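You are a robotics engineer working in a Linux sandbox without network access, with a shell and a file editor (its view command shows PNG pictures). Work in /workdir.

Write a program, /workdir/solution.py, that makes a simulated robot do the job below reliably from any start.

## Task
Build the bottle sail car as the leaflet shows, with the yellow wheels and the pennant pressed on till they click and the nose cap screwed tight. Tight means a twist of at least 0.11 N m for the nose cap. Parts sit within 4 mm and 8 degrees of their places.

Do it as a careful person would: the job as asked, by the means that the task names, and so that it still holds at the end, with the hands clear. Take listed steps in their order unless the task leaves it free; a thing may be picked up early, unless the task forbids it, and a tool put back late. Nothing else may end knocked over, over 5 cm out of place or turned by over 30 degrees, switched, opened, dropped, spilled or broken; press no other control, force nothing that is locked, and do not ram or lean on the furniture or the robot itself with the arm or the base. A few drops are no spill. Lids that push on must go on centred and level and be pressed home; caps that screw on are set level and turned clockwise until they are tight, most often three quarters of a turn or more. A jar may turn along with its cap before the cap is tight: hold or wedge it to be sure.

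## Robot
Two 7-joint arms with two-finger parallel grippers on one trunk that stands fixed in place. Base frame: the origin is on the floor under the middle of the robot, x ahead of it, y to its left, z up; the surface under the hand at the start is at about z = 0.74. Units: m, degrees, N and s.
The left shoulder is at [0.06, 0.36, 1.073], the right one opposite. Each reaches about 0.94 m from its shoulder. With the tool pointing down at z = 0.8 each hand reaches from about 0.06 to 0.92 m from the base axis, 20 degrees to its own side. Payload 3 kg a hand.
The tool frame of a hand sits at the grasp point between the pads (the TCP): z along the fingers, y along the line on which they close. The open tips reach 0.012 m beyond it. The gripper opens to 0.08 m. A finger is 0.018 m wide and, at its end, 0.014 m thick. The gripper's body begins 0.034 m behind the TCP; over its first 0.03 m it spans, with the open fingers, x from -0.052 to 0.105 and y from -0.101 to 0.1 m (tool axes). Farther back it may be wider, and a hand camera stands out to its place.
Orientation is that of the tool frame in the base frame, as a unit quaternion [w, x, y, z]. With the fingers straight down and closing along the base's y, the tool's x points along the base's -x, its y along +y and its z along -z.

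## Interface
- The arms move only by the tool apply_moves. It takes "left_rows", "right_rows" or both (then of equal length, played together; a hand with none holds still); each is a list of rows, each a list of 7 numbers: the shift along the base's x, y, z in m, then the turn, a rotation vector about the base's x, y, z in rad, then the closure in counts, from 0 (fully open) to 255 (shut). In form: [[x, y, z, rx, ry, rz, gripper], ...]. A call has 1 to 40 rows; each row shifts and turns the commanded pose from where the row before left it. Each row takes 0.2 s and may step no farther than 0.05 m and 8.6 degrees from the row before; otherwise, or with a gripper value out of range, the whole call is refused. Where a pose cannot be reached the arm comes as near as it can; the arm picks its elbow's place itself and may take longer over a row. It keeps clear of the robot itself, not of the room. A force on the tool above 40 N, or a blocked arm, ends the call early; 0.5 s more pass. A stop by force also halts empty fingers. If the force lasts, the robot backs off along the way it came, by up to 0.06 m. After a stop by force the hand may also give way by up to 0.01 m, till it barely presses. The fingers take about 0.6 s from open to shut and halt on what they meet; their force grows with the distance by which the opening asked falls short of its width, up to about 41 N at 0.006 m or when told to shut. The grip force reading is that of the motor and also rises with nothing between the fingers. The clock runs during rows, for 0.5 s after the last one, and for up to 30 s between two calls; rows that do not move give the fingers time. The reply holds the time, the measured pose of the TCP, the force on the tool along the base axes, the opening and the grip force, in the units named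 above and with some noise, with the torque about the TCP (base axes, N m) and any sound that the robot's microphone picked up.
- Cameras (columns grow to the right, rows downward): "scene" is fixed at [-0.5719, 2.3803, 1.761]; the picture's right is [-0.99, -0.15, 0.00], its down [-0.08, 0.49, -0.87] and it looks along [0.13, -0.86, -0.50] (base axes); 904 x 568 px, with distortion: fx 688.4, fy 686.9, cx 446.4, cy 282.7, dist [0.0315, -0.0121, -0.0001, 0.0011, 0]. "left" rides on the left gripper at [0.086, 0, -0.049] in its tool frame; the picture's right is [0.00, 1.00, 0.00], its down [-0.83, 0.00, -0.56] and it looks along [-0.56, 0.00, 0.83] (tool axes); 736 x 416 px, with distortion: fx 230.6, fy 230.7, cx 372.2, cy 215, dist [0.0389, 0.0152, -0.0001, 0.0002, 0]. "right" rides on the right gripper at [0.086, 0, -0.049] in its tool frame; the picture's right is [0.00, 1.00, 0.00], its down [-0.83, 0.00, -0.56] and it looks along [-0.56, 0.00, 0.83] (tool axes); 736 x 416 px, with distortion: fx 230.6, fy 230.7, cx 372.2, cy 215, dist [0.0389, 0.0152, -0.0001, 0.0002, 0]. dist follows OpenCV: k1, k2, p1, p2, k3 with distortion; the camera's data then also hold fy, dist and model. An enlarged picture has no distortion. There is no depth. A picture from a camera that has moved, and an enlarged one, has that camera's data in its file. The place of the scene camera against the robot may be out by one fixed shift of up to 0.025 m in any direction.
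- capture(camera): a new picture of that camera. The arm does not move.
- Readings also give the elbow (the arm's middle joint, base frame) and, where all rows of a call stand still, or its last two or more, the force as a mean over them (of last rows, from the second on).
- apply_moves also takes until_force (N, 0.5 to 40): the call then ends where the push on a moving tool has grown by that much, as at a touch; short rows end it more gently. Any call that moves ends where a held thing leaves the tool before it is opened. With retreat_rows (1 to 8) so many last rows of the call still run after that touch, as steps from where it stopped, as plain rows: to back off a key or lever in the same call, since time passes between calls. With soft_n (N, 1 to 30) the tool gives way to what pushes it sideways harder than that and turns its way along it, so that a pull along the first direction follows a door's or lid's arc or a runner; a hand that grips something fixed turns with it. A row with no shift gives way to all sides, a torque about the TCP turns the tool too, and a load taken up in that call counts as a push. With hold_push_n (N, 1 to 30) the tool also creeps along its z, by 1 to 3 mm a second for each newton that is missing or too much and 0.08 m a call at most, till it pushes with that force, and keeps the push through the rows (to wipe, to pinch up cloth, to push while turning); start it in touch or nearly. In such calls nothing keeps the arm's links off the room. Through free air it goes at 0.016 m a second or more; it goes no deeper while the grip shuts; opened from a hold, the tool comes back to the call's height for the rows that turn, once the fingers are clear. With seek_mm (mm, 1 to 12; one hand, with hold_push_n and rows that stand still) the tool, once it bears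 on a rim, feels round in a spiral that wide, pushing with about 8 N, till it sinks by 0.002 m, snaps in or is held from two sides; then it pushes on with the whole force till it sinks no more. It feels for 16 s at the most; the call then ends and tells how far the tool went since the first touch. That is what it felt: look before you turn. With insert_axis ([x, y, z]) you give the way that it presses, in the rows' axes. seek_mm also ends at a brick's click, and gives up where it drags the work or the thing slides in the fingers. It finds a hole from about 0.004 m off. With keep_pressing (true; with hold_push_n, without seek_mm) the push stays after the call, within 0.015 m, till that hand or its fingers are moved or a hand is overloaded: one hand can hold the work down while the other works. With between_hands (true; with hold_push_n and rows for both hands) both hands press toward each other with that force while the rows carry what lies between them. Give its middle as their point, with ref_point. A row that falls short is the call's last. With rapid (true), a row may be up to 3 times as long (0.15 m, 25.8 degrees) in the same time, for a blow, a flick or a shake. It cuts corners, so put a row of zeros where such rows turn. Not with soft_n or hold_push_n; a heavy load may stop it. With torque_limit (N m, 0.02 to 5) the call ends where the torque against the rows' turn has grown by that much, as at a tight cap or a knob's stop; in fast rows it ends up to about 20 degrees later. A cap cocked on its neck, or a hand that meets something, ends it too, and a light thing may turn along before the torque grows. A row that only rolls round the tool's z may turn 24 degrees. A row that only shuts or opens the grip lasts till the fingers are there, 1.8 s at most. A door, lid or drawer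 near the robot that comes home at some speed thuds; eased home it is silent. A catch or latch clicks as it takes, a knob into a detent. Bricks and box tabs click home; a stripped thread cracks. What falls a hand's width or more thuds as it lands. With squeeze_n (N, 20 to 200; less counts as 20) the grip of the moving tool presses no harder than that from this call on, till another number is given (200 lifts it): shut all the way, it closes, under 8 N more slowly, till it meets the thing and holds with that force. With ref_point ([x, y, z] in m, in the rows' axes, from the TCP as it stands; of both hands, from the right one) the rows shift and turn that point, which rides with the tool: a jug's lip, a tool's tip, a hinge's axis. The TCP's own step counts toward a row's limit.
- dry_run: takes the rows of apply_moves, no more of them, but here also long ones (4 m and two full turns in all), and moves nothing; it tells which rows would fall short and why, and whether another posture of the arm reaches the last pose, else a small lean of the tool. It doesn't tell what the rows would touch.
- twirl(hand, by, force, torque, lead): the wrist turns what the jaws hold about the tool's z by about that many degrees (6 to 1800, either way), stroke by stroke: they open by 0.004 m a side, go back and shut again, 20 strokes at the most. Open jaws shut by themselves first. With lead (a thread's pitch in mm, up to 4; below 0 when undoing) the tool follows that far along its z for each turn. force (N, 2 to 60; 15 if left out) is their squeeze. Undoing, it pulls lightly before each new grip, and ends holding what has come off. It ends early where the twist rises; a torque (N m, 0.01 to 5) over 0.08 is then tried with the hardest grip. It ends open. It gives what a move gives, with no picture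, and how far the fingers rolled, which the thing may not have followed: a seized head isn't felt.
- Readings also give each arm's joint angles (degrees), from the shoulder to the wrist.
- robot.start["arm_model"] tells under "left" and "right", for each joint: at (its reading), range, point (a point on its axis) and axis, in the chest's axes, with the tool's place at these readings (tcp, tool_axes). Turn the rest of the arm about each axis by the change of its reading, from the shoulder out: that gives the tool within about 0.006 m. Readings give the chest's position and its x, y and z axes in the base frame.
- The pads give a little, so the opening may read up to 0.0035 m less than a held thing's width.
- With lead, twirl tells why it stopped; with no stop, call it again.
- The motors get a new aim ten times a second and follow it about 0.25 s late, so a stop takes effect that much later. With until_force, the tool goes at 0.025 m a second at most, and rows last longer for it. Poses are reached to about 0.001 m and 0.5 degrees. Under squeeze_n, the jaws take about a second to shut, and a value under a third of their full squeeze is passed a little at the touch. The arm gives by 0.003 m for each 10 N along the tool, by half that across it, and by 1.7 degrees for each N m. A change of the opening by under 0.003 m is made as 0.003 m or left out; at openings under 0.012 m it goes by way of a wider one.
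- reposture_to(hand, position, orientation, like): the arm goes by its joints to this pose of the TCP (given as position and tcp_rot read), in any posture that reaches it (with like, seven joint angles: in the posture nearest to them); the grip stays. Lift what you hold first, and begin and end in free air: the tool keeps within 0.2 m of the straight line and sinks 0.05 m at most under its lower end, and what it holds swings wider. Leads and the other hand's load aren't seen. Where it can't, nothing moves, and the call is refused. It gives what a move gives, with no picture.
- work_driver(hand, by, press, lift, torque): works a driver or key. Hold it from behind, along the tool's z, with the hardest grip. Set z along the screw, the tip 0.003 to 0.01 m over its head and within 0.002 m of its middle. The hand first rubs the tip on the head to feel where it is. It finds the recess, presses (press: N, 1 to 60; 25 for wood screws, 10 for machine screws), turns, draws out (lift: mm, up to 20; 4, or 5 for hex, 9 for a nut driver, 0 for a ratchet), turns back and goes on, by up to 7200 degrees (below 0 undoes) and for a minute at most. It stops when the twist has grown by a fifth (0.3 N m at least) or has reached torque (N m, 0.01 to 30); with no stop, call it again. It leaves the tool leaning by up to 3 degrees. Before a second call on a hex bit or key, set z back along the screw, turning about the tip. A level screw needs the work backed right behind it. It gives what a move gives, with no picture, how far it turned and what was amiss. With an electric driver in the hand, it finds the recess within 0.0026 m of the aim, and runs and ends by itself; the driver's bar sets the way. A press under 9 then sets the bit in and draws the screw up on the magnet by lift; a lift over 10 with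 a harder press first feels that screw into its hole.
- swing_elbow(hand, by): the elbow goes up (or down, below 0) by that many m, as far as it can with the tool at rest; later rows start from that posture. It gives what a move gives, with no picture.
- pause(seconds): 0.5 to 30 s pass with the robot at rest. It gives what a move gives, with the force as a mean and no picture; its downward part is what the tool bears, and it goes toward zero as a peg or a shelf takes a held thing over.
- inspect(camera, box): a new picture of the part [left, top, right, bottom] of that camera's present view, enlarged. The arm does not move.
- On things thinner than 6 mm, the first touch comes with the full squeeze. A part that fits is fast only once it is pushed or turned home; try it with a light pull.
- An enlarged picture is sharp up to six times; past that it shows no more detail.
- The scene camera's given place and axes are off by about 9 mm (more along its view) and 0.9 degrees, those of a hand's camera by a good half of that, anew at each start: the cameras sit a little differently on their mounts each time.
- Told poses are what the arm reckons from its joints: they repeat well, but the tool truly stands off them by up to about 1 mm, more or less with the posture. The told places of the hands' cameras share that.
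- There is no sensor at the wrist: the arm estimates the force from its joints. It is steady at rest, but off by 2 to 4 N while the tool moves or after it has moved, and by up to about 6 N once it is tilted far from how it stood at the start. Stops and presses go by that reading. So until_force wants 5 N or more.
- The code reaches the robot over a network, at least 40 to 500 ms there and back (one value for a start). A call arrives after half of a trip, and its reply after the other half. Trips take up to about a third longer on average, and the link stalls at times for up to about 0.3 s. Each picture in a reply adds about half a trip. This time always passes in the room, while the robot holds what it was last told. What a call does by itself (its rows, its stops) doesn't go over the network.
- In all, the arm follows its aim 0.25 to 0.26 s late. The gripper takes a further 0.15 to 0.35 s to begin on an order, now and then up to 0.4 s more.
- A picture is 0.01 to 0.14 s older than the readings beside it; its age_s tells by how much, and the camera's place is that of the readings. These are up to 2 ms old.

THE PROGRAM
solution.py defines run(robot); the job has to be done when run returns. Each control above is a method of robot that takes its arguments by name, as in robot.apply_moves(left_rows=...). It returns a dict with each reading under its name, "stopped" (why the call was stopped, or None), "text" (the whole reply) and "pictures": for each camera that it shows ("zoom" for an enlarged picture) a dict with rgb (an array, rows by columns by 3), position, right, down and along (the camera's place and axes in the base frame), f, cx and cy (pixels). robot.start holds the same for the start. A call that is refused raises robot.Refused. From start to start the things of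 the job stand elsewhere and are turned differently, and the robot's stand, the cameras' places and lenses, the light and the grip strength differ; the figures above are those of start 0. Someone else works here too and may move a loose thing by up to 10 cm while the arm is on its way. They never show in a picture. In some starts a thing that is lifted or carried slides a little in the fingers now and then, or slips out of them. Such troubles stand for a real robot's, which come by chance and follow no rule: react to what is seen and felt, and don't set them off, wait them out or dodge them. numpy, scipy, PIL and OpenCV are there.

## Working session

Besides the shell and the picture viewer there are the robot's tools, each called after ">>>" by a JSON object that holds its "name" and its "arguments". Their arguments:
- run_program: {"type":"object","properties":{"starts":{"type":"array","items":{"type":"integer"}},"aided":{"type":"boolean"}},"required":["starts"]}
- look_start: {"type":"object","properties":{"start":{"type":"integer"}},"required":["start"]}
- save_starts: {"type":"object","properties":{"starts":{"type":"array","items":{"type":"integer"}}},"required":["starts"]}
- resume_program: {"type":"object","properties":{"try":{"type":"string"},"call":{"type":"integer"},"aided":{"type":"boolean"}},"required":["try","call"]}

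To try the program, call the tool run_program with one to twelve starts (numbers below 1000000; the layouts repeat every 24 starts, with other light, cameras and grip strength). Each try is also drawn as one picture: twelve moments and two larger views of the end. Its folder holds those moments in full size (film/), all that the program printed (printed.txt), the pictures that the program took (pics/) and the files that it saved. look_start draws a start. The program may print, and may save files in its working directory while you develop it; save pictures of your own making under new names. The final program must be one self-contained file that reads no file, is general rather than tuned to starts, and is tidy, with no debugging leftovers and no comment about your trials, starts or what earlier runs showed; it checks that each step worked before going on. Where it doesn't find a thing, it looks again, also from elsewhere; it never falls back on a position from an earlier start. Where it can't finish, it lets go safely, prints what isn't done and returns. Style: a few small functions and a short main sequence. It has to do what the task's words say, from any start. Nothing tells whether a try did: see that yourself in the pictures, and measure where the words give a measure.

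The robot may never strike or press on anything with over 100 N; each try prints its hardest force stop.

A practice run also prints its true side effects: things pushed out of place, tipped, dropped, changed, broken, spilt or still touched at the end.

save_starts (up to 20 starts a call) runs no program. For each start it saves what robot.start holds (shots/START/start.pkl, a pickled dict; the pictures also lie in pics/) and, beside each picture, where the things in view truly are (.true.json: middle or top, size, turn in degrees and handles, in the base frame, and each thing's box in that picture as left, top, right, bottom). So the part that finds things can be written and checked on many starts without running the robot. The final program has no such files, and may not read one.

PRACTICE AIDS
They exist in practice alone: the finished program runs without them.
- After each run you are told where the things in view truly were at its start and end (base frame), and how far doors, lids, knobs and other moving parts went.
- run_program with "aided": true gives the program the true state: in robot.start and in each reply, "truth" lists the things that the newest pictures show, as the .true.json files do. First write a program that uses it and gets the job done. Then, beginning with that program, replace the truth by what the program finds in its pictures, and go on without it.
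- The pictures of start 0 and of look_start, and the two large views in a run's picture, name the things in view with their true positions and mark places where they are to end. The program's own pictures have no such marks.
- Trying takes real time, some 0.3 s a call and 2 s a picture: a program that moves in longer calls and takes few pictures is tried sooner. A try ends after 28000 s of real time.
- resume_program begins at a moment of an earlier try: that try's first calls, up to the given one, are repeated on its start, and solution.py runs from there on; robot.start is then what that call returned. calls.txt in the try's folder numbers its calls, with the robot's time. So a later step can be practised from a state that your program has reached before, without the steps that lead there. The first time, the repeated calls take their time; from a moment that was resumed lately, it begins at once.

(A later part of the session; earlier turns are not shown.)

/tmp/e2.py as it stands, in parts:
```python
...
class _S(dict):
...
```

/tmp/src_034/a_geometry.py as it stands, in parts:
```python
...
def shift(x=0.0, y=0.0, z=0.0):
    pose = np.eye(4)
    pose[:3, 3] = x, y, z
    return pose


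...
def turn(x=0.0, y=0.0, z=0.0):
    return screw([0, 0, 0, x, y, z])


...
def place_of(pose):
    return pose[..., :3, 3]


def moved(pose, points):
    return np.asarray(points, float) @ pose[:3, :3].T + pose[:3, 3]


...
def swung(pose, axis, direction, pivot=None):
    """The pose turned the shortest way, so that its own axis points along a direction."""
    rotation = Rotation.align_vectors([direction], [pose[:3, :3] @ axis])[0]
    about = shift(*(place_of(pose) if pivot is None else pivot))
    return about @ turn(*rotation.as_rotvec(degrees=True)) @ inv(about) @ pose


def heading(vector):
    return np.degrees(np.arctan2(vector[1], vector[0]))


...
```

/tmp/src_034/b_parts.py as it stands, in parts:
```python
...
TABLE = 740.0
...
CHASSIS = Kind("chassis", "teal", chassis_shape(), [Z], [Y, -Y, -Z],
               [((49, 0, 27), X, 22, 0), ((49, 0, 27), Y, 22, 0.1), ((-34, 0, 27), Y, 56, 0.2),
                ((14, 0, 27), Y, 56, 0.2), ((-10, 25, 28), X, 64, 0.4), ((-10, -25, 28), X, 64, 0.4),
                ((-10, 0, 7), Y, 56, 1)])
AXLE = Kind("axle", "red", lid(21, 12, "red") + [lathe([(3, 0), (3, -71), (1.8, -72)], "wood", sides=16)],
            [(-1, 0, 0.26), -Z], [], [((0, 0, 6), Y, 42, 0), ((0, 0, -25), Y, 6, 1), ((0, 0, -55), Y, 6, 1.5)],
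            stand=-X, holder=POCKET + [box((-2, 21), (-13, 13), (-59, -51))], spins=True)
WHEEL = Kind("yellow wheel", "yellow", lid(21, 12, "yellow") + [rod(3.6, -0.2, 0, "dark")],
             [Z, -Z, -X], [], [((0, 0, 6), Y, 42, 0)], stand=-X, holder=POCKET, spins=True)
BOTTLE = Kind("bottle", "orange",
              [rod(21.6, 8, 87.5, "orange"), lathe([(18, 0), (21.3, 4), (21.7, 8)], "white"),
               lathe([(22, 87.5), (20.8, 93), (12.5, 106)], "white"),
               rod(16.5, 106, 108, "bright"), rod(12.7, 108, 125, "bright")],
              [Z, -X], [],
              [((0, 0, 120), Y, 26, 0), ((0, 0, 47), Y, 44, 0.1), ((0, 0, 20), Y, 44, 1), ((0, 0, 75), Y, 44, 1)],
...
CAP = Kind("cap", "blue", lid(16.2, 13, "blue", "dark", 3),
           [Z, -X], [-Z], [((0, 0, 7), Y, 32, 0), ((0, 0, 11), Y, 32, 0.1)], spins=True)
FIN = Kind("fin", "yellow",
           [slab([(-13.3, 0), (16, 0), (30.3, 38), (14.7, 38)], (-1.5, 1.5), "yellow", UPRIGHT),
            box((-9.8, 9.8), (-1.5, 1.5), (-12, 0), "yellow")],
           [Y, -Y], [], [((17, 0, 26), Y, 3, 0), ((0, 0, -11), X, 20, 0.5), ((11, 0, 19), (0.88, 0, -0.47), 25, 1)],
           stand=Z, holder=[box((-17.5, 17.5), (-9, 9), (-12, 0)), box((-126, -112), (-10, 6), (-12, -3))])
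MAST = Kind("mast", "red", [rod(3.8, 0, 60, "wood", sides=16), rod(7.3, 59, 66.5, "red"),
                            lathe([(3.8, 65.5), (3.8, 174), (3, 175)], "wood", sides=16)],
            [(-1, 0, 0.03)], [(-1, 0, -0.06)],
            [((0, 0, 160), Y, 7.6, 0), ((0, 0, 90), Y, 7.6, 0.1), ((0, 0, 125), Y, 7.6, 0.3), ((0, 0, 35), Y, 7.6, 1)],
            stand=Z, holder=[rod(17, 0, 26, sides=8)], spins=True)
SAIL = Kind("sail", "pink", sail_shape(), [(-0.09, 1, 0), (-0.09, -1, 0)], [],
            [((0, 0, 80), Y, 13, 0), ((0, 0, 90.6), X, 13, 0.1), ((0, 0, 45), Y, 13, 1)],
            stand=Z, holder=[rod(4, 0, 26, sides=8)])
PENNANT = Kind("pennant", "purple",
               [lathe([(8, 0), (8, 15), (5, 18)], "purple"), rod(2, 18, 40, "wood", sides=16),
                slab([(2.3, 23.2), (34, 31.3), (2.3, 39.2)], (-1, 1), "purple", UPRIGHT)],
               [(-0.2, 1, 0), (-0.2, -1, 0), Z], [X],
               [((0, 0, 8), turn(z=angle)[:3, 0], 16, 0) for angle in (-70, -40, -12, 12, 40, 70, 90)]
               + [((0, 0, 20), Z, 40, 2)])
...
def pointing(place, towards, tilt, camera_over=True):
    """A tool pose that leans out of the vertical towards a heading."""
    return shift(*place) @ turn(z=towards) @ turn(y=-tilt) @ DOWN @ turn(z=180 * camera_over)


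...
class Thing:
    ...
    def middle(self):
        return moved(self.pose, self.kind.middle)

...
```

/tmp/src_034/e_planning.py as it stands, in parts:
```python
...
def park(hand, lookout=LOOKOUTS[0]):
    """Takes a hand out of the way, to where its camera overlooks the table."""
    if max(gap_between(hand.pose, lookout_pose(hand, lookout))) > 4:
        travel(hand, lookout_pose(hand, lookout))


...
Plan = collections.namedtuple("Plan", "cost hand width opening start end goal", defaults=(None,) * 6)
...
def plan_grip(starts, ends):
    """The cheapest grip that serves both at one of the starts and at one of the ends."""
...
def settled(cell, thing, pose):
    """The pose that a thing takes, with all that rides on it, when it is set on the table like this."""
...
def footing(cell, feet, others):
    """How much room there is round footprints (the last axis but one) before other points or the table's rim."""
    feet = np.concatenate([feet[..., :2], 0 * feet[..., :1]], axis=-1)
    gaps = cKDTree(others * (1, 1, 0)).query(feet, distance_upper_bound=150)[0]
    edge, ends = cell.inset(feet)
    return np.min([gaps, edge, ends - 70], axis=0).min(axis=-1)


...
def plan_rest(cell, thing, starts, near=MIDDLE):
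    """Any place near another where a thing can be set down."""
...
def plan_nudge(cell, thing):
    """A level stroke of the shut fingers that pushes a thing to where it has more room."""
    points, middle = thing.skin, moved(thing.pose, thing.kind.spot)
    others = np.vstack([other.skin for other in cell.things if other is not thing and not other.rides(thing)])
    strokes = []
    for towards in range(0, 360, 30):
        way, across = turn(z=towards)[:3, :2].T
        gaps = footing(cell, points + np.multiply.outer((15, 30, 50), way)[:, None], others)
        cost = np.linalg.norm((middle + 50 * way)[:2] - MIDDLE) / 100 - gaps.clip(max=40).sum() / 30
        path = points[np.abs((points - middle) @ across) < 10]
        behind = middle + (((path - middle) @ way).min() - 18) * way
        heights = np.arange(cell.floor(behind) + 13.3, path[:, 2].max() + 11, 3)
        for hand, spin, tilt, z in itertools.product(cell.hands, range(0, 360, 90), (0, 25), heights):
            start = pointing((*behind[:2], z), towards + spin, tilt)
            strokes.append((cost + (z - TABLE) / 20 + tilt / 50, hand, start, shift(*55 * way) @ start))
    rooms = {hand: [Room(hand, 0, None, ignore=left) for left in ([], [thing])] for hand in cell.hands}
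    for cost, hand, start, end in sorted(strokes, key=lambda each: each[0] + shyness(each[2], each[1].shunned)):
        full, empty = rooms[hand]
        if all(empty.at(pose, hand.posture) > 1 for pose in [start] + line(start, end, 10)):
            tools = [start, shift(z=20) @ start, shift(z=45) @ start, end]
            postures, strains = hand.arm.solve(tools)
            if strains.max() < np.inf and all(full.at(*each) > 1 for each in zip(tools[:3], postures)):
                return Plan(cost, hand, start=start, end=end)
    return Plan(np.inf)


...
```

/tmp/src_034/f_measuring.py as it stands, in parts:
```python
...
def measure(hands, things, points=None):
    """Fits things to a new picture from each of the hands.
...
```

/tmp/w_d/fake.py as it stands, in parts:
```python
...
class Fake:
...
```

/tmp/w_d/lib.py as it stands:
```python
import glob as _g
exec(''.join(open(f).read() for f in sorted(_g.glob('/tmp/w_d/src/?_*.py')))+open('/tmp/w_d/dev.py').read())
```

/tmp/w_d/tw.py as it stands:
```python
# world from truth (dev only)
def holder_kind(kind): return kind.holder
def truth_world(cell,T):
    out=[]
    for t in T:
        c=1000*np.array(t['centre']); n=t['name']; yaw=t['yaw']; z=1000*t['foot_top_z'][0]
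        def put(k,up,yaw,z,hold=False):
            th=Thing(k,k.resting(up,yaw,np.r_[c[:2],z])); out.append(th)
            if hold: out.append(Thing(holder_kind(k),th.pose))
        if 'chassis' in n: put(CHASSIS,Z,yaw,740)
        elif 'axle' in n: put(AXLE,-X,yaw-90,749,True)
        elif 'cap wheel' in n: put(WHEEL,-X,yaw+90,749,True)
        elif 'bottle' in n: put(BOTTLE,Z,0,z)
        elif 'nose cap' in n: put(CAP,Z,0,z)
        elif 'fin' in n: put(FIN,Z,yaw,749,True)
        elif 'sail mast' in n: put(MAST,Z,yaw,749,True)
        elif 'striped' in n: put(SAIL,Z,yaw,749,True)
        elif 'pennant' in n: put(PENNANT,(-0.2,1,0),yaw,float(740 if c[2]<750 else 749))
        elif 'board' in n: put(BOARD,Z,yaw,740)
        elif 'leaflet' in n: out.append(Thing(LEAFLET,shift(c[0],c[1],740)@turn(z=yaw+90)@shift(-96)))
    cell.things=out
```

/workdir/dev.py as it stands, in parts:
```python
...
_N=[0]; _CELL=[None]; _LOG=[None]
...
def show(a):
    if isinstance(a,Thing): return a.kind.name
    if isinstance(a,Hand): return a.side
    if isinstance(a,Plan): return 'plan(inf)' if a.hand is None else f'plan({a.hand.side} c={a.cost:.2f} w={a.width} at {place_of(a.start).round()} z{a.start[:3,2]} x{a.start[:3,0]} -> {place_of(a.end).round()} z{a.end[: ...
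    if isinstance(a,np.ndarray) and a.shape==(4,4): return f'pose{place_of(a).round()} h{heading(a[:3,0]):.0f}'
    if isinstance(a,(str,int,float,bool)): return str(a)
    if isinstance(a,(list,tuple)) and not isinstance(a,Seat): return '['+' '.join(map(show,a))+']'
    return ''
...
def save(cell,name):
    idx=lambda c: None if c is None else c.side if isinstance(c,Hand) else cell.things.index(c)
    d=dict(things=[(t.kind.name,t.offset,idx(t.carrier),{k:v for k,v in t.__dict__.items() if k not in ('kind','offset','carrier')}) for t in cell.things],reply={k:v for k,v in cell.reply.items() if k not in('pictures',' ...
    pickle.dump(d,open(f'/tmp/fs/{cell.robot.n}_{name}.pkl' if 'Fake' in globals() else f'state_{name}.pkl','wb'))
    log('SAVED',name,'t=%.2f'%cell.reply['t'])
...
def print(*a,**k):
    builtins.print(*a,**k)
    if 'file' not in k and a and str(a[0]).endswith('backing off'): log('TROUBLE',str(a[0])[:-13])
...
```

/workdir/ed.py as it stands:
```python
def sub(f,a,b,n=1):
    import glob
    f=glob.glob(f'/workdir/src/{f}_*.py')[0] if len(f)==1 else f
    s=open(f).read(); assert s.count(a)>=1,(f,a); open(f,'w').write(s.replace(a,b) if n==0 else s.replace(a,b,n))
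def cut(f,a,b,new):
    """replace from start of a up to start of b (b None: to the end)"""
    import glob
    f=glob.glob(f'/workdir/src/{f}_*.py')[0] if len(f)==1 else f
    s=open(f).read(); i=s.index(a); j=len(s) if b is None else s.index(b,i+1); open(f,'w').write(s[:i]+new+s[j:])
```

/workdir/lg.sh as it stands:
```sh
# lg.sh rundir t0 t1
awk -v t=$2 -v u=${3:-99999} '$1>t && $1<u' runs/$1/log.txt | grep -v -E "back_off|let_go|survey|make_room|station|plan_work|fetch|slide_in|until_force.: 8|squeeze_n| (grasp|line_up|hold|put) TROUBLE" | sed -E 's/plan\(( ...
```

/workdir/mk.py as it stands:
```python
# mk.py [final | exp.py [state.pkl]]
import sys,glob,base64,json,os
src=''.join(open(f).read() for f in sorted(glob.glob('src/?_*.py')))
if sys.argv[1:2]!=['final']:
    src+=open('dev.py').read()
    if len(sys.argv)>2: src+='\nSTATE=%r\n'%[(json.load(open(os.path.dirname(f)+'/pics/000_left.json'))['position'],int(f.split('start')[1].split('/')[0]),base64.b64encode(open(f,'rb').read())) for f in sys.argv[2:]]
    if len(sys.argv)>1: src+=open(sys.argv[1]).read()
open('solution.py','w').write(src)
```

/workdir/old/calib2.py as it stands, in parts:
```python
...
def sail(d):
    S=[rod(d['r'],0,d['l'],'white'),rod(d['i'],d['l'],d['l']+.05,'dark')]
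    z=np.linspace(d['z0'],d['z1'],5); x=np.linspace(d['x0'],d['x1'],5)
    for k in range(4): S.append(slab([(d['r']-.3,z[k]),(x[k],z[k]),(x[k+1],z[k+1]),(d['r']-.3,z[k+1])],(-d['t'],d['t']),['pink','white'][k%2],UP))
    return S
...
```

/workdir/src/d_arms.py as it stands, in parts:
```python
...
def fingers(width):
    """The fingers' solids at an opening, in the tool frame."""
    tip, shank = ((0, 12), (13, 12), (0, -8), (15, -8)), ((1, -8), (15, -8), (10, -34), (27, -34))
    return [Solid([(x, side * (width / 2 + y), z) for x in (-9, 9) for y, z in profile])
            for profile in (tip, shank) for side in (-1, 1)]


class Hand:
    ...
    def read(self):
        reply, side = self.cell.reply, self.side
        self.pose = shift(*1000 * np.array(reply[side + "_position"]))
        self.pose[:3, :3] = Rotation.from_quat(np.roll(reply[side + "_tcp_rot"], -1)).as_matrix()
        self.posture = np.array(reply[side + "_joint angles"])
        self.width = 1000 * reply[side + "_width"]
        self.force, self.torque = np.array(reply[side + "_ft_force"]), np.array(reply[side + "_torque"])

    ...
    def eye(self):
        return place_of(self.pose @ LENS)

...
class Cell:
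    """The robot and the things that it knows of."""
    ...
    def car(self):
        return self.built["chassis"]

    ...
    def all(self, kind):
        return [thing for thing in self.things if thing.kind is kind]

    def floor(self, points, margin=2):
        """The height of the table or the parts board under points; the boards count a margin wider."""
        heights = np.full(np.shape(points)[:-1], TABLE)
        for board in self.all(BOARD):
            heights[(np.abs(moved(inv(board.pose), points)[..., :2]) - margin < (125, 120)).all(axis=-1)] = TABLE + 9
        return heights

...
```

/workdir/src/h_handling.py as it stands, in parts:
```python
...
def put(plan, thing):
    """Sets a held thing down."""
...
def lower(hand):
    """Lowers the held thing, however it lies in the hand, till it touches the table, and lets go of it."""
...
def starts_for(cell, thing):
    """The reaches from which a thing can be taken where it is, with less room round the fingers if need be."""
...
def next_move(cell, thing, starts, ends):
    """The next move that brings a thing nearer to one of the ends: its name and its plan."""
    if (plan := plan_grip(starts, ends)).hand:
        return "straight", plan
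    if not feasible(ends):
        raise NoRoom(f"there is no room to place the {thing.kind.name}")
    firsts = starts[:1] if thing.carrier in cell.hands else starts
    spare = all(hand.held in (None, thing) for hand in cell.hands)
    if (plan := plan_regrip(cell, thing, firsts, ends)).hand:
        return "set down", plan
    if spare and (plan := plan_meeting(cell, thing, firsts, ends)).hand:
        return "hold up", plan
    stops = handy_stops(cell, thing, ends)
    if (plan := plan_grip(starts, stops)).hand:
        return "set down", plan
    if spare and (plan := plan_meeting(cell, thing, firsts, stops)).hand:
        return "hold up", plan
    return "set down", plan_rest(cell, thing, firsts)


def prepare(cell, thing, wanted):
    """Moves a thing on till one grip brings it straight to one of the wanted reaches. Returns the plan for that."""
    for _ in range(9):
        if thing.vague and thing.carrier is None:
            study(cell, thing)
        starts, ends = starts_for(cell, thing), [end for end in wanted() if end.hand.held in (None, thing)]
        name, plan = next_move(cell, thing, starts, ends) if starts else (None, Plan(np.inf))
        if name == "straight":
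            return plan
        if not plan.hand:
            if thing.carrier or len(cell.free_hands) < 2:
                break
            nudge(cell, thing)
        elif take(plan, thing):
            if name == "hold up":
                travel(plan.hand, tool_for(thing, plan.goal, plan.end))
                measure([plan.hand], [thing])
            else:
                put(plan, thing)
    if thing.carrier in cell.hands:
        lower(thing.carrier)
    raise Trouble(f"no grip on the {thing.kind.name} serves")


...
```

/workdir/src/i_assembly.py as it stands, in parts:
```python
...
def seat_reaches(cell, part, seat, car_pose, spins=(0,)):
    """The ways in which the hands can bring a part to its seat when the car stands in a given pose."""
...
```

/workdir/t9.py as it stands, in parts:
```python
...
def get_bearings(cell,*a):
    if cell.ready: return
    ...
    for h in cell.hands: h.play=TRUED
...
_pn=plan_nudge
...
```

```bash
cd /workdir && cat > /tmp/t14.py <<'EOF'
src=open('t9.py').read().split("for n in map(int,sys.argv[1:]):")
exec(src[0])
K={'fin':FIN,'sail':SAIL,'mast':MAST,'pennant':PENNANT}[sys.argv[1]]
res=collections.Counter(); t0=time.time(); worst=0
for n in map(int,sys.argv[2:]):
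    r=Fake(n); r.n=n; cell=Cell(r); get_bearings(cell); rng=np.random.default_rng(n)
    for h in cell.hands: park(h)
    th=cell.all(K)[0]; c=th.middle
    cell.things=[t for t in cell.things if t.kind not in (AXLE,WHEEL,BOTTLE,CAP,CHASSIS) and not (K is not FIN and t.kind is FIN) and not (K is SAIL and t.kind is MAST)]
    others=np.vstack([t.skin for t in cell.things if t is not th])
    for trial in range(6):
        for k in range(500):
            ups=K.stops
            pose=turn(z=rng.uniform(0,360))@swung(np.eye(4),ups[rng.integers(len(ups))],Z)@shift(*-K.middle)
            th.pose=settled(cell,th,shift(*c[:2]+(0,25)+rng.normal(0,30+k/3,2))@pose)
            if footing(cell,th.skin,others)>0.5: break
        out=''
        for k in range(4):
            if starts_for(cell,th): out+='grip'; break
            t1=time.time(); p=_pn(cell,th); worst=max(worst,time.time()-t1)
            if not p.hand: out+='STUCK'; break
            d=place_of(p.end)-place_of(p.start); th.pose=settled(cell,th,shift(*d*(1-9/np.linalg.norm(d)))@th.pose); out+='n'
        res[out]+=1
print(sys.argv[1],dict(res),'%.0f s, worst %.0f s'%(time.time()-t0,worst))
EOF
(python /tmp/t14.py fin 0 1 2 3 4 5 6 2>&1 | tail -3 | cut -c1-220 & python /tmp/t14.py sail 0 1 2 3 4 5 6 2>&1 | tail -3 | cut -c1-220;  python /tmp/t14.py mast 0 1 2 3 4 5 6 2>&1 | tail -3 | cut -c1-220; wait)
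```

```text
   CLASH left wall -35 armwall 29 |all -35 -34.8 t=4 in ['park', 'travel', 'travel']
fin {'grip': 22, 'ngrip': 13, 'nnnSTUCK': 2, 'STUCK': 3, 'nSTUCK': 1, 'nnSTUCK': 1} 20 s, worst 1 s
   CLASH left wall -35 armwall 29 |all -35 -34.8 t=4 in ['park', 'travel', 'travel']
sail {'grip': 35, 'ngrip': 5, 'nnSTUCK': 1, 'nnngrip': 1} 24 s, worst 7 s
   CLASH left wall -35 armwall 29 |all -35 -34.8 t=4 in ['park', 'travel', 'travel']
mast {'grip': 42} 17 s, worst 0 s
```

```bash
cd /workdir && cat > /tmp/p.py <<'EOF'
from ed import *
sub('e','''        heights = np.arange(cell.floor(behind) + 13.3, path[:, 2].max() + 11, 3)
        for hand, spin, tilt, z in itertools.product(cell.hands, range(0, 360, 90), (0, 25), heights):
            start = pointing((*behind[:2], z), towards + spin, tilt)
            strokes.append((cost + (z - TABLE) / 20 + tilt / 50, hand, start, shift(*55 * way) @ start))
''','''        heights = np.arange(cell.floor(behind) + 1.3, path[:, 2].max() - 1, 3)[:8]
        for spin, tilt, z in itertools.product(range(0, 360, 45), (0, 25, 45), heights):
            start = pointing((*behind[:2], z), towards + spin, tilt) @ shift(-9 * bool(tilt), 0, -12)
            strokes += [(cost + (z - TABLE) / 20 + tilt / 50 + (55 - length) / 40 + bool(spin % 90) / 2, hand, start,
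                         shift(*length * way) @ start) for hand in cell.hands for length in (55, 30)]
''')
EOF
cp src/e_planning.py /tmp/e_before.py; PYTHONPATH=. python /tmp/p.py; cat > /tmp/q.py <<'EOF'
exec(open('/workdir/lib.py').read())
for tilt in (0,25,45):
    s=pointing((0,0,0),0,tilt) @ shift(-9 * bool(tilt), 0, -12)
    c=moved(s,np.vstack([f.corners for f in fingers(0)])); i=c[:,2].argmin(); print(tilt,c[i].round(1),s[:3,2].round(2))
EOF
python /tmp/q.py;  (python /tmp/t14.py fin 0 1 2 3 4 5 6 2>&1 | tail -1 | cut -c1-220 & python /tmp/t14.py sail 0 1 2 3 4 5 6 2>&1 | tail -1 | cut -c1-220; wait)
```

```text
0 [-9. -0. -0.] [ 0.  0. -1.]
25 [-16.3  13.   -7.6] [ 0.4  0.  -0.9]
45 [-12.7  13.  -12.7] [ 0.7  0.  -0.7]
fin {'grip': 22, 'ngrip': 14, 'nnnn': 2, 'nnSTUCK': 2, 'nSTUCK': 1, 'nngrip': 1} 30 s, worst 2 s
sail {'grip': 35, 'ngrip': 5, 'nnnSTUCK': 1, 'nnngrip': 1} 51 s, worst 19 s
```

```bash
cd /workdir && sed -i 's/@ shift(-9 \* bool(tilt), 0, -12)/@ shift(9 * bool(tilt), 0, -12)/' src/e_planning.py /tmp/q.py; python /tmp/q.py;  (python /tmp/t14.py fin 0 1 2 3 4 5 6 2>&1 | tail -1 | cut -c1-220 & python /tmp/t14.py sail 0 1 2 3 4 5 6 2>&1 | tail -1 | cut -c1-220; wait)
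```

```text
0 [-9. -0. -0.] [ 0.  0. -1.]
25 [-0. 13. -0.] [ 0.4  0.  -0.9]
45 [-0. 13. -0.] [ 0.7  0.  -0.7]
sail {'grip': 35, 'ngrip': 5, 'nnnn': 1, 'nnngrip': 1} 24 s, worst 7 s
fin {'grip': 22, 'ngrip': 15, 'nnnn': 2, 'nngrip': 2, 'nSTUCK': 1} 25 s, worst 3 s
```

```bash
cd /workdir && python mk.py exp_drop.py && python -c "
import ast;ast.parse(open('solution.py').read())" && (NOSAVE=1 timeout 100 python t11.py 19 2>&1 | cut -c1-160 | grep -v NOWAY | tail -n 12 > /tmp/a.txt & NOSAVE=1 timeout 100 python /tmp/t12.py 3 2>&1 | cut -c1-160 | grep -v NOWAY | tail -n 12 > /tmp/b.txt; wait); cat /tmp/a.txt /tmp/b.txt
```

```text
    - plan_meeting  sail
    - plan_meeting  sail
    - plan_rest  sail
    - nudge  sail
    - nudge  sail
    - plan_meeting  sail
    - plan_meeting  sail
    - plan_rest  sail
    - nudge  sail
    - nudge  sail
    - nudge  sail
    - nudge  sail
the fin can't be reached; backing off
    - nudge  fin
    - nudge TROUBLE the fin can't be reached
the fin can't be reached; backing off
    - nudge  fin
    - nudge TROUBLE the fin can't be reached
the fin can't be reached; backing off
    - nudge  fin
    - nudge TROUBLE the fin can't be reached
the fin can't be reached; backing off
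Not done: fin, mast, sail, pennant, the last check
   built 1 sim 371 s, calls 150, cpu 49 s swings 0
```

```bash
cd /workdir && cat > /tmp/inj.py <<'EOF'
_nd=nudge
def nudge(cell,t):
    print('   NUDGE',t.kind.name,t.middle.round(),t.pose[2,:3].round(2),'grippable',bool(starts_for(cell,t)),[(o.kind.name,round(float(cKDTree(o.skin).query(t.skin)[0].min()))) for o in cell.things if o is not t and np.linalg.norm(o.middle-t.middle)<160],flush=True)
    pickle.dump(0,open('/dev/null','wb')); _N[0]+=1
    if t.kind is SAIL or _N[0]>3 and t.kind is FIN:
        os.environ.pop('NOSAVE'); save(cell,'stuck'); sys.exit()
    _nd(cell,t)
EOF
for f in t11.py /tmp/t12.py; do sed "s|^for n in map(int,sys.argv\[1:\]):|exec(open('/tmp/inj.py').read())\n&|" $f > /tmp/x_$(basename $f); done
(NOSAVE=1 timeout 100 python /tmp/x_t11.py 19 2>&1 | cut -c1-230 | grep -v NOWAY | tail -n 14 > /tmp/a.txt & NOSAVE=1 timeout 100 python /tmp/x_t12.py 3 2>&1 | cut -c1-230 | grep -v NOWAY | tail -n 9 > /tmp/b.txt; wait); cat /tmp/a.txt /tmp/b.txt
```

```text
== layout 19
practice of recoveries, not a whole job
let fall on purpose; backing off
   NUDGE fin [ 731. -279.  750.] [ 0. -1.  0.] grippable False [('mast', 79), ('mast holder', 66), ('sail', 86), ('sail holder', 132), ('fin holder', 1), ('pennant', 80), ('parts board', 61)]
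    - nudge  fin
    - plan_meeting  fin
   CLASH right floor -2 fin/0 3 |all -2 -2.0 t=138 in ['take', 'grasp', 'grasp', '_follow']
   CLASH right floor -2 fin/0 3 |all -2 -2.0 t=139 in ['grasp', 'pinch', 'set_jaws', '_follow']
let fall on purpose; backing off
let fall on purpose; backing off
    - plan_meeting  sail
    - plan_meeting  sail
    - plan_rest  sail
   NUDGE sail [ 858. -171.  753.] [-0.1 -1.   0. ] grippable True [('mast holder', 84), ('sail holder', 0), ('parts board', 3), ('fin', 87)]
   NUDGE fin [ 691. -156.  751.] [-0. -1. -0.] grippable False [('sail', 86), ('sail holder', 88), ('fin holder', 16), ('pennant', 4), ('parts board', 5)]
    - nudge  fin
   NUDGE fin [ 651. -133.  742.] [ 0. -1. -0.] grippable False [('chassis', 34), ('fin holder', 38), ('pennant', 0)]
    - nudge  fin
    - nudge TROUBLE the fin can't be reached
the fin can't be reached; backing off
   NUDGE fin [ 651. -133.  742.] [ 0. -1. -0.] grippable False [('fin holder', 38), ('pennant', 0)]
    - nudge  fin
   NUDGE fin [ 676. -133.  742.] [ 0. -1. -0.] grippable False [('sail holder', 108), ('fin holder', 37), ('pennant', 0), ('parts board', 0)]
```

```bash
cd /workdir && cat > /tmp/t15.py <<'EOF'
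src=open('t11.py').read().split("for n in map(int,sys.argv[1:]):")
exec(src[0])
SEATS=_S(SEATS); FROM='/tmp/fs/19_stuck.pkl'
r=Fake(19); r.n=19; cell=Cell(r); sail=cell.all(SAIL)[0]; seat=SEATS['sail']
print('car',place_of(cell.car.pose).round(),heading(cell.car.pose[:3,0]).round())
cases=[None,(600,-200,0,1),(600,-200,90,-1),(700,200,200,1),(560,150,300,-1),(800,-180,120,1),(720,-300,45,-1)][int(sys.argv[1])::2]
for c in cases:
    if c: sail.pose=settled(cell,sail,shift(*c[:2])@turn(z=c[2])@swung(np.eye(4),np.array((-0.09,c[3],0)),Z)@shift(*-SAIL.middle))
    t=time.time(); st=starts_for(cell,sail); ends=seat_reaches(cell,sail,seat,cell.car.pose,range(0,360,30))
    name,p=next_move(cell,sail,st,ends) if st else (None,Plan(np.inf))
    print(c,show(plan_grip(st,st))[:75],'|',name,show(p)[:150],'%.0fs'%(time.time()-t),flush=True)
EOF
(python /tmp/t15.py 0 2>&1 | grep -v "    -" | cut -c1-300 > /tmp/a.txt & python /tmp/t15.py 1 2>&1 | grep -v "    -" | cut -c1-300 > /tmp/b.txt; wait); cat /tmp/a.txt /tmp/b.txt
```

```text
car [775.  47. 746.] -89.0
None plan(right c=2.48 w=13 at [ 904. -142.  765.] z[ 0.5  0.1 -0.9] x[ 0.9 -0.  | set down plan(inf) 13s
(600, -200, 90, -1) plan(right c=2.36 w=13 at [ 553. -225.  757.] z[-0.  -0.1 -1. ] x[ 1.  -0.1 | straight plan(right c=5.82 w=13 at [ 553. -225.  757.] z[-0.  -0.1 -1. ] x[-1.   0.1 -0. ] -> [776. -12. 913.] z[-0.  1. -0.] x[-0.  0.  1.]) 0s
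(560, 150, 300, -1) plan(left c=2.36 w=13 at [588. 195. 757.] z[-0.   0.1 -1. ] x[ 0.9  0.4 -0. | straight plan(left c=5.82 w=13 at [588. 195. 757.] z[-0.   0.1 -1. ] x[ 0.9  0.4 -0. ] -> [776.   8. 913.] z[ 0. -1. -0.] x[ 0. -0.  1.]) 0s
(720, -300, 45, -1) plan(right c=2.72 w=13 at [ 669. -284.  766.] z[-0.1 -0.1 -1. ] x[ 0.6 -0.8 | straight plan(right c=6.00 w=13 at [ 669. -284.  766.] z[-0.1 -0.1 -1. ] x[-0.6  0.8 -0. ] -> [776. -12. 913.] z[-0.  1. -0.] x[-0.  0.  1.]) 0s
car [775.  47. 746.] -89.0
(600, -200, 0, 1) plan(right c=2.35 w=13 at [ 575. -247.  757.] z[-0.1 -0.  -1. ] x[ 0.1 -1.  | straight plan(right c=5.82 w=13 at [ 575. -247.  757.] z[-0.1 -0.  -1. ] x[ 0.1 -1.  -0. ] -> [776. -12. 913.] z[-0.  1.  0.] x[-0. -0.  1.]) 1s
(700, 200, 200, 1) plan(left c=2.35 w=13 at [707. 253. 757.] z[ 0.1  0.  -1. ] x[-0.4  0.9 -0. | straight plan(left c=5.82 w=13 at [707. 253. 757.] z[ 0.1  0.  -1. ] x[-0.4  0.9 -0. ] -> [776.   8. 913.] z[ 0. -1.  0.] x[0. 0. 1.]) 0s
(800, -180, 120, 1) plan(inf) | None plan(inf) 0s
```

```bash
cd /workdir && cat > /tmp/p.py <<'EOF'
from ed import *
sub('h','''    return "set down", plan_rest(cell, thing, firsts)
''','''    if (plan := plan_rest(cell, thing, firsts)).hand or thing.carrier or thing is cell.car:
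        return "set down", plan
    return "lower", plan_grip(starts, starts)
''')
sub('h','''                measure([plan.hand], [thing])
            else:
                put(plan, thing)
''','''                measure([plan.hand], [thing])
            elif name == "lower":
                lower(plan.hand)
            else:
                put(plan, thing)
''')
EOF
PYTHONPATH=. python /tmp/p.py; python mk.py exp_drop.py; (NOSAVE=1 FROM=/tmp/fs/19_stuck.pkl timeout 100 python /tmp/t12.py 19 2>&1 | cut -c1-160 | grep -v NOWAY | tail -n 14; ./lg.sh 034_start191 325 400 | cut -c1-150| head -20)
```

```text
practice of recoveries, not a whole job
    - plan_meeting  sail
    - plan_meeting  sail
    - plan_rest  sail
    - lower right
    - lower TROUBLE let fall on purpose
let fall on purpose; backing off
    - plan_meeting  sail
    - plan_meeting  sail
    - plan_rest  sail
    - lower right
    - nudge  pennant
The sail car is built.
   built 5 sim 612 s, calls 106, cpu 45 s swings 2
 333.2 fit#41 pennant 0.94/233 d=[-2.2 1.4 0.8 -1.2 -0.1 -0.6]
 339.4 fit#42 pennant 0.80/129 d=[ 0.4 -1. 0.3 8.8 10.6 -0.8]
 339.4 plan_regrip pennant [] [ ]
 339.4 -> plan(inf)
 339.4 plan_meeting pennant [] [ ]
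 339.4 -> plan(inf)
 339.4 plan_meeting pennant [] [ ]
 339.4 -> plan(inf)
 339.4 plan_rest pennant []
 339.4 -> plan(inf)
 339.4 lower right
 361.4 r 12 {'until_force': 6} [577.2 12.6 755.8] w14.8 F [-0.2 -0.1 1.3] stopped in row 12 (right hand): the force on the tool changed by as much as 
 364.6 TROUBLE no grip on the pennant serves
 364.6 recover 
 364.6 SAVED front_axle t=364.60
 370.2 -> [pose[660. 60. 761.] h180 [pennant]]
 370.2 study pennant
 389.0 swing from [ 0.1 46.2 36.7 98. -39.7 44.2 -144.1] [637.8 -1.7 836.5]
 390.3 SWING {'hand': 'left', 'by': 0.025069176421256997} [ 15.5 40.2 18.4 99.6 -20.8 38.6 -154.5] sag 5 [637.4 -2. 836.6] t: 390.3 | left_position: [
 391.9 recognise#43 purple [578. 20. 748.] -> ('pennant', [571.0, 34.0, 744.0], [-0.21, 0.98, 0.0], 140, '') 2.4s
```

>>> {"name": "run_program", "arguments": {"starts": [163,171,214,206]}}

```text
start 163: the program ran to its end; ended at 1867 s after 1264 calls; force stops 0; side effects: none; picture: runs/035_start163/film.png
truly, at the start (base frame, m): car chassis middle [0.775, 0.047, 0.762], turned -89.0 degrees; wheel axle middle [0.694, 0.446, 0.77], turned -82.0 degrees; wheel axle middle [0.705, 0.372, 0.77], turned -82.0 degrees; body bottle middle [0.849, 0.197, 0.802], turned 12.0 degrees; sail mast middle [0.839, -0.305, 0.837], turned -84.0 degrees; striped sail middle [0.815, -0.189, 0.794], turned -84.0 degrees; tail fin middle [0.71, -0.297, 0.774], turned -84.0 degrees; cap wheel middle [0.815, 0.465, 0.77], turned -82.0 degrees; cap wheel middle [0.826, 0.391, 0.77], turned -82.0 degrees; nose cap middle [0.605, -0.006, 0.746], turned 14.0 degrees; mast pennant middle [0.655, -0.374, 0.749], turned -166.0 degrees; sail car second parts board middle [0.759, -0.233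, 0.757], turned -84.0 degrees; sail car first parts board middle [0.757, 0.379, 0.756], turned -82.0 degrees
truly, at the end (base frame, m): car chassis middle [0.721, 0.078, 0.762], turned -90.0 degrees; wheel axle middle [0.694, 0.446, 0.77], turned -82.0 degrees; wheel axle middle [0.705, 0.372, 0.77], turned -82.0 degrees; body bottle middle [0.72, 0.102, 0.779], turned 0.0 degrees; sail mast middle [0.844, -0.301, 0.836], turned -84.0 degrees; striped sail middle [0.814, -0.189, 0.794], turned -84.0 degrees; tail fin middle [0.646, 0.556, 0.742], turned 71.0 degrees; cap wheel middle [0.815, 0.465, 0.77], turned -82.0 degrees; cap wheel middle [0.826, 0.391, 0.77], turned -82.0 degrees; nose cap middle [0.605, -0.006, 0.746], turned 14.0 degrees; mast pennant middle [0.655, -0.374, 0.749], turned -166.0 degrees
practice of recoveries, not a whole job
let fall on purpose; backing off
no grip on the fin serves; backing off
the fin can't be reached; backing off
the fin can't be reached; backing off
the fin can't be reached; backing off
the fin can't be reached; backing off
the fin can't be reached; backing off
the fin can't be reached; backing off
Not done: fin, mast, sail, pennant, the last check

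start 171: the program ran to its end; ended at 1954 s after 1163 calls; force stops 1, the hardest at 40 N; side effects: none; picture: runs/035_start171/film.png
truly, at the start (base frame, m): car chassis middle [0.753, 0.017, 0.762], turned -70.0 degrees; wheel axle middle [0.78, 0.355, 0.77], turned -95.0 degrees; wheel axle middle [0.773, 0.281, 0.77], turned -95.0 degrees; body bottle middle [0.646, 0.278, 0.802], turned 60.0 degrees; sail mast middle [0.836, -0.331, 0.837], turned -86.0 degrees; striped sail middle [0.813, -0.214, 0.794], turned -86.0 degrees; tail fin middle [0.706, -0.32, 0.774], turned -86.0 degrees; cap wheel middle [0.903, 0.346, 0.77], turned -95.0 degrees; cap wheel middle [0.896, 0.271, 0.77], turned -95.0 degrees; nose cap middle [0.744, 0.169, 0.755], turned -158.0 degrees; mast pennant middle [0.644, -0.125, 0.748], turned -163.0 degrees; sail car second parts board middle [0.756, -0.258, 0.757], turned -86.0 degrees; sail car first parts board middle [0.826, 0.276, 0.756], turned -95.0 degrees
truly, at the end (base frame, m): car chassis middle [0.679, 0.0, 0.762], turned -90.0 degrees; wheel axle middle [0.78, 0.355, 0.77], turned -95.0 degrees; wheel axle middle [0.773, 0.281, 0.77], turned -95.0 degrees; body bottle middle [0.68, 0.026, 0.778], turned 180.0 degrees; sail mast middle [0.842, -0.334, 0.836], turned -87.0 degrees; striped sail middle [0.828, -0.212, 0.794], turned -78.0 degrees; tail fin middle [0.772, -0.232, 0.751], turned 172.0 degrees; cap wheel middle [0.903, 0.346, 0.77], turned -95.0 degrees; cap wheel middle [0.896, 0.271, 0.77], turned -95.0 degrees; nose cap middle [0.664, 0.54, 0.746], turned 70.0 degrees; mast pennant middle [0.68, -0.48, 0.745], turned 72.0 degrees; sail car second parts board middle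 [0.766, -0.254, 0.757], turned -87.0 degrees; leaflet middle [1.112, 0.008, 0.873], turned -102.0 degrees
practice of recoveries, not a whole job
let fall on purpose; backing off
let fall on purpose; backing off
the fin can't be reached; backing off
no grip on the fin serves; backing off
no grip on the fin serves; backing off
the fin is not where it was; backing off
DEV CAP; not done: ['fin', 'mast', 'sail', 'pennant']

start 214: the program ran to its end; ended at 2269 s after 1225 calls; force stops 0; side effects: none; picture: runs/035_start214/film.png
truly, at the start (base frame, m): car chassis middle [0.717, -0.02, 0.762], turned -93.0 degrees; wheel axle middle [0.636, 0.354, 0.77], turned -86.0 degrees; wheel axle middle [0.642, 0.279, 0.77], turned -86.0 degrees; body bottle middle [0.571, -0.062, 0.802], turned 21.0 degrees; sail mast middle [0.709, -0.418, 0.837], turned -110.0 degrees; striped sail middle [0.737, -0.302, 0.794], turned -110.0 degrees; tail fin middle [0.596, -0.354, 0.774], turned -110.0 degrees; cap wheel middle [0.758, 0.365, 0.77], turned -86.0 degrees; cap wheel middle [0.764, 0.29, 0.77], turned -86.0 degrees; nose cap middle [0.796, 0.072, 0.746], turned -110.0 degrees; mast pennant middle [0.814, -0.223, 0.746], turned 30.0 degrees; sail car second parts board middle [0.667, -0.318, 0.757], turned -110.0 degrees; sail car first parts board middle [0.695, 0.283, 0.756], turned -86.0 degrees; leaflet middle [0.985, -0.003, 0.873], turned -98.0 degrees
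truly, at the end (base frame, m): car chassis middle [0.671, 0.046, 0.776], turned -97.0 degrees; wheel axle middle [0.662, -0.019, 0.761], turned 81.0 degrees; wheel axle middle [0.678, 0.112, 0.761], turned 82.0 degrees; body bottle middle [0.685, 0.12, 0.792], turned 169.0 degrees; sail mast middle [0.666, -0.004, 0.859], turned -147.0 degrees; striped sail middle [0.663, -0.034, 0.885], turned -97.0 degrees; tail fin middle [0.66, -0.045, 0.796], turned -96.0 degrees; cap wheel middle [0.716, 0.107, 0.761], turned 83.0 degrees; cap wheel middle [0.7, -0.024, 0.761], turned 81.0 degrees; nose cap middle [0.696, 0.177, 0.791], turned 169.0 degrees; mast pennant middle [0.818, -0.225, 0.745], turned 37.0 degrees; sail car second parts board middle [0.674, -0.307, 0.766], turned -108.0 degrees; sail car first parts board middle [0.695, 0.283, 0.756], turned -86.0 degrees
something slipped out of the right hand; backing off
the chassis is not where it was; backing off
the pennant can't be made out; backing off
the pennant can't be made out; backing off
the pennant can't be made out; backing off
the pennant can't be made out; backing off
the chassis can't be made out; backing off
the chassis is not where it was; backing off
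the chassis can't be made out; backing off
the chassis can't be made out; backing off
the chassis can't be made out; backing off
out of sight: chassis; backing off
Not done: pennant, the last check

start 206: the program ran to its end; ended at 1519 s after 1024 calls; force stops 0; side effects: car bottle on the floor; picture: runs/035_start206/film.png
truly, at the start (base frame, m): car chassis middle [0.746, 0.096, 0.762], turned -64.0 degrees; wheel axle middle [0.65, 0.452, 0.77], turned -79.0 degrees; wheel axle middle [0.665, 0.379, 0.77], turned -79.0 degrees; body bottle middle [0.607, 0.142, 0.802], turned 135.0 degrees; sail mast middle [0.78, -0.277, 0.836], turned -98.0 degrees; striped sail middle [0.782, -0.157, 0.794], turned -98.0 degrees; tail fin middle [0.655, -0.237, 0.774], turned -98.0 degrees; cap wheel middle [0.77, 0.478, 0.77], turned -79.0 degrees; cap wheel middle [0.785, 0.405, 0.77], turned -79.0 degrees; nose cap middle [0.913, 0.4, 0.746], turned 120.0 degrees; mast pennant middle [0.778, -0.355, 0.745], turned -81.0 degrees; sail car second parts board middle [0.717, -0.187, 0.757], turned -98.0 degrees
truly, at the end (base frame, m): car chassis middle [0.66, 0.102, 0.776], turned -105.0 degrees; wheel axle middle [0.642, 0.038, 0.761], turned -105.0 degrees; wheel axle middle [0.675, 0.166, 0.761], turned -105.0 degrees; body bottle middle [0.26, -0.138, 0.021], turned -40.0 degrees; sail mast middle [0.78, -0.277, 0.836], turned -98.0 degrees; striped sail middle [0.782, -0.157, 0.794], turned -98.0 degrees; tail fin middle [0.655, -0.237, 0.774], turned -98.0 degrees; cap wheel middle [0.678, 0.028, 0.761], turned -105.0 degrees; cap wheel middle [0.712, 0.156, 0.761], turned 75.0 degrees; nose cap middle [0.913, 0.4, 0.746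], turned 120.0 degrees; mast pennant middle [0.778, -0.355, 0.745], turned -81.0 degrees; sail car first parts board middle [0.717, 0.389, 0.756], turned -79.0 degrees
something slipped out of the right hand; backing off
the jaws did not get round the yellow wheel; backing off
something slipped out of the left hand; backing off
out of sight: bottle; backing off
out of sight: bottle; backing off
out of sight: bottle; backing off
out of sight: bottle; backing off
out of sight: bottle; backing off
out of sight: bottle; backing off
out of sight: bottle; backing off
out of sight: bottle; backing off
out of sight: bottle; backing off
Not done: bottle, cap, fin, mast, sail, pennant, the last check
```

```bash
cd /workdir; ./lg.sh 035_start214 1560 | grep -v "fit#\|^ *[0-9.]* [lr] [0-9]\|stands\|SAVED\|recover\|swing\|SWING" | cut -c1-150 | head -70
```

```text
1578.0 recognise#171 teal [676. 72. 768.] -> None 8.8s
1578.0 study TROUBLE the chassis can't be made out
1578.0 TROUBLE the chassis can't be made out
1596.9 GONE pennant
1596.9 recognise#172 teal [647. 57. 780.] -> None 9.3s
1596.9 recognise#173 teal [650. -20. 780.] -> None 9.5s
1596.9 recognise#174 teal [640. 47. 780.] -> None 9.4s
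1596.9 recognise#175 teal [657. 109. 780.] -> ('chassis', [673.0, 44.0, 777.0], [0.0, -0.01, 1.0], -98, 'vague') 9.1s
1652.0 recognise#176 purple [ 768. -184. 780.] -> None 0.8s
1661.8 recognise#179 purple [ 784. -156. 780.] -> ('pennant', [818.0, -225.0, 745.0], [-0.19, 0.98, -0.01], 38, 'vague') 7.0s
1661.8 -> [pose[680. -20. 761.] h-105 []]
1661.8 study chassis
1681.5 recognise#180 teal [677. 72. 770.] -> ('chassis', [671.0, 45.0, 775.0], [0.0, -0.01, 1.0], -97, 'vague') 8.9s
1681.5 grasp plan(left w56 [675. 79. 787.] z[-0. -0. -1.]) chassis
1706.9 TROUBLE the chassis is not where it was
1706.9 lower left
1719.0 GONE pennant
1734.3 recognise#183 purple [ 766. -183. 780.] -> None 0.8s
1744.3 recognise#186 purple [ 783. -155. 780.] -> ('pennant', [818.0, -223.0, 746.0], [-0.2, 0.98, -0.01], 39, 'vague') 7.3s
1744.3 -> [pose[680. -20. 761.] h-105 []]
1744.3 study chassis
1764.8 recognise#187 teal [674. 73. 769.] -> None 9.9s
1764.8 study TROUBLE the chassis can't be made out
1764.8 TROUBLE the chassis can't be made out
1784.8 GONE pennant
1784.8 recognise#188 teal [647. 59. 780.] -> None 9.9s
1784.8 recognise#189 teal [650. -19. 780.] -> None 12.3s
1784.8 recognise#190 teal [640. 48. 780.] -> None 11.5s
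1784.8 recognise#191 teal [656. 108. 780.] -> ('chassis', [673.0, 44.0, 777.0], [0.0, -0.01, 1.0], -97, 'vague') 9.3s
1843.6 recognise#192 purple [ 766. -184. 780.] -> None 0.9s
1853.8 recognise#195 purple [ 784. -156. 780.] -> ('pennant', [818.0, -225.0, 745.0], [-0.2, 0.98, -0.01], 37, 'vague') 7.5s
1853.8 -> [pose[680. -20. 761.] h-105 []]
1853.8 study chassis
1874.7 recognise#196 teal [677. 72. 769.] -> None 10.6s
1874.7 study TROUBLE the chassis can't be made out
1874.7 TROUBLE the chassis can't be made out
1895.2 GONE pennant
1895.2 recognise#197 teal [645. 31. 780.] -> None 11.6s
1895.2 recognise#198 teal [650. -20. 780.] -> None 10.6s
1895.2 recognise#199 teal [654. 135. 780.] -> None 9.6s
1895.2 recognise#200 teal [640. 48. 780.] -> ('chassis', [674.0, 46.0, 776.0], [-0.0, -0.0, 1.0], -97, 'vague') 9.5s
1957.0 recognise#201 purple [ 767. -184. 780.] -> None 0.8s
1967.0 recognise#204 purple [ 783. -155. 780.] -> ('pennant', [818.0, -225.0, 745.0], [-0.19, 0.98, -0.01], 37, 'vague') 8.7s
1967.0 -> [pose[680. -20. 761.] h-105 []]
1967.0 study chassis
1988.7 recognise#205 teal [678. 74. 768.] -> None 10.9s
1988.7 study TROUBLE the chassis can't be made out
1988.7 TROUBLE the chassis can't be made out
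2009.8 GONE pennant
2009.8 recognise#206 teal [647. 59. 780.] -> None 10.0s
2009.8 recognise#207 teal [650. -21. 780.] -> None 10.4s
2009.8 recognise#208 teal [639. 47. 780.] -> None 9.9s
2009.8 recognise#209 teal [656. 108. 780.] -> None 9.3s
2057.4 recognise#210 teal [647. 51. 780.] -> None 9.7s
2057.4 recognise#211 teal [649. -5. 780.] -> None 11.6s
2057.4 recognise#212 teal [656. 109. 780.] -> None 7.2s
2094.4 recognise#213 teal [649. 40. 780.] -> None 10.2s
2094.4 recognise#214 teal [650. 21. 780.] -> None 10.3s
2094.4 recognise#215 teal [680. -20. 780.] -> None 10.3s
2094.4 recognise#216 teal [676. -32. 780.] -> None 9.1s
2094.4 recognise#217 teal [670. -59. 780.] -> None 9.3s
2094.4 recognise#218 purple [ 767. -184. 780.] -> None 0.8s
2154.6 recognise#219 teal [661. -29. 780.] -> None 9.3s
2154.6 recognise#220 teal [658. 137. 780.] -> None 8.3s
2154.6 recognise#221 teal [639. -5. 780.] -> None 10.0s
2154.6 recognise#222 teal [647. 54. 780.] -> None 10.0s
2154.6 recognise#223 teal [682. 0. 780.] -> None 9.1s
2154.6 recognise#224 purple [ 782. -155. 780.] -> ('pennant', [818.0, -225.0, 745.0], [-0.19, 0.98, -0.01], 37, 'vague') 7.0s
2217.6 recognise#225 teal [674. -28. 780.] -> None 10.6s
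2217.6 recognise#226 teal [682. -9. 780.] -> None 10.9s
```

```bash
cd /workdir && R=runs/035_start206; T=$(grep SLIP $R/log.txt | tail -1 | awk '{print int($1)}'); echo $T; ./lg.sh 035_start206 $((T-45)) $((T+40)) | grep -v "SAVED\|swing\|SWING" | cut -c1-190 | head -30; awk -v t=$T '$2>t-25 && $2<t+8 {printf "%s t=%s p=%.0f %.0f %.0f z=%.2f %.2f %.2f\n",$1,$2,$13,$17,$21,$12,$16,$20}' $R/postures.txt; grep SLIP $R/log.txt | cut -c100-260
```

```text
1064
1023.4 fit#104 chassis 0.90/109 d=[ 1.5 2.9 -0. -0. 1.3 -0.4]
1030.1 fit#105 chassis 0.99/111 d=[-0.4 -1.1 -0.3 0. -0.1 -0.4]
1030.1 put plan(left w56 [692. 105. 788.] z[ 0. 0. -1.]) chassis
1035.4 fit#106 chassis 0.98/111 d=[-0.5 -0.7 0.2 0.1 0. -0.1]
1038.3 l 9 {'until_force': 7} [668.8 134.9 789.2] w55.4 F [ 0.3 0.1 -1.5] 
1040.9 fit#107 chassis 0.91/110 d=[ 0.1 0.7 -0.3 -0. 0. 0.2]
1040.9 grasp plan(left w44 [666. 624. 789.] z[-0.5 0.8 -0.3]) bottle
1049.6 fit#108 bottle 0.70/67 d=[ 0.7 0.5 0.2 -0. 0. -0.5]
1056.7 fit#109 bottle 0.00/0 d=[0. 0. 0. 0. 0. 0.]
1056.7 line_up plan(left w44 [666. 624. 789.] z[-0.5 0.8 -0.3]) bottle 
1064.2 SLIP/REFUSED n: [-0.0001, -0.0, 1.073] | chest axes: [[1.0, 0.0, 0.0001], [0.0, 1.0, 0.0], [-0.0001, 0.0, 1.0]] | stopped in row 27 (left hand): the held thing lef
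1064.2 TROUBLE something slipped out of the left hand
1064.2 recover 
1065.6 TEXT rasp_force: 0.0 | right_joint angles: [2.9, -35.7, -7.1, 153.5, -0.2, 53.1, -23.2] | right_elbow: [-0.057, -0.3761, 1.377] | left joints allow a turn about th
1065.6 l 1 {} [688.8 280. 827.8] w53.3 F [ 0.2 -0.7 0.1] {'heard': 'thud, thud'}
1072.1 fit#110 bottle 0.09/204 d=[-0.4 2. -1.2 2.2 -0.6 -0.5]
1072.1 fit#111 bottle 0.01/118 d=[-1.2 -2.2 0.5 0.6 -0.2 0.3]
1081.6 fit#112 bottle 0.09/203 d=[-1. 0.2 -1.2 0.9 -0.2 -1.2]
1081.6 fit#113 bottle 0.00/139 d=[-0.1 0.3 -0.2 -0.3 0.1 0.4]
1090.5 fit#114 bottle 0.05/216 d=[ 1.4 -0.3 0.6 -0.9 0.2 -0. ]
1090.5 fit#115 bottle 0.06/214 d=[-1.2 -2.5 0.2 1.8 -0.5 0.4]
1100.6 fit#116 bottle 0.10/191 d=[-2.3 -1.6 -0.1 -3.1 0.8 0.6]
1100.6 fit#117 bottle 0.01/101 d=[-0.3 -2.3 0.4 0.1 -0. 0.1]
left t=1039.3 p=669 135 789 z=-0.00 0.00 -1.00
left t=1040.9 p=668 135 833 z=-0.00 0.00 -1.00
left t=1043.7 p=668 135 834 z=-0.00 0.00 -1.00
left t=1049.6 p=688 587 804 z=-0.47 0.81 -0.35
left t=1051.3 p=676 608 795 z=-0.47 0.82 -0.34
left t=1052.9 p=667 624 789 z=-0.47 0.81 -0.34
left t=1054.9 p=667 624 789 z=-0.47 0.81 -0.34
left t=1056.7 p=667 624 831 z=-0.47 0.81 -0.35
left t=1065.6 p=689 280 828 z=-0.20 0.06 -0.98
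left t=1067.3 p=698 278 872 z=-0.20 0.06 -0.98
], [0.0, 0.0, 1.0]] | stopped in row 8 (right hand): the held thing left the tool; the commanded pose is now the measured one
-0.0001, 0.0, 1.0]] | stopped in row 27 (left hand): the held thing left the tool; the commanded pose is now the measured one
```

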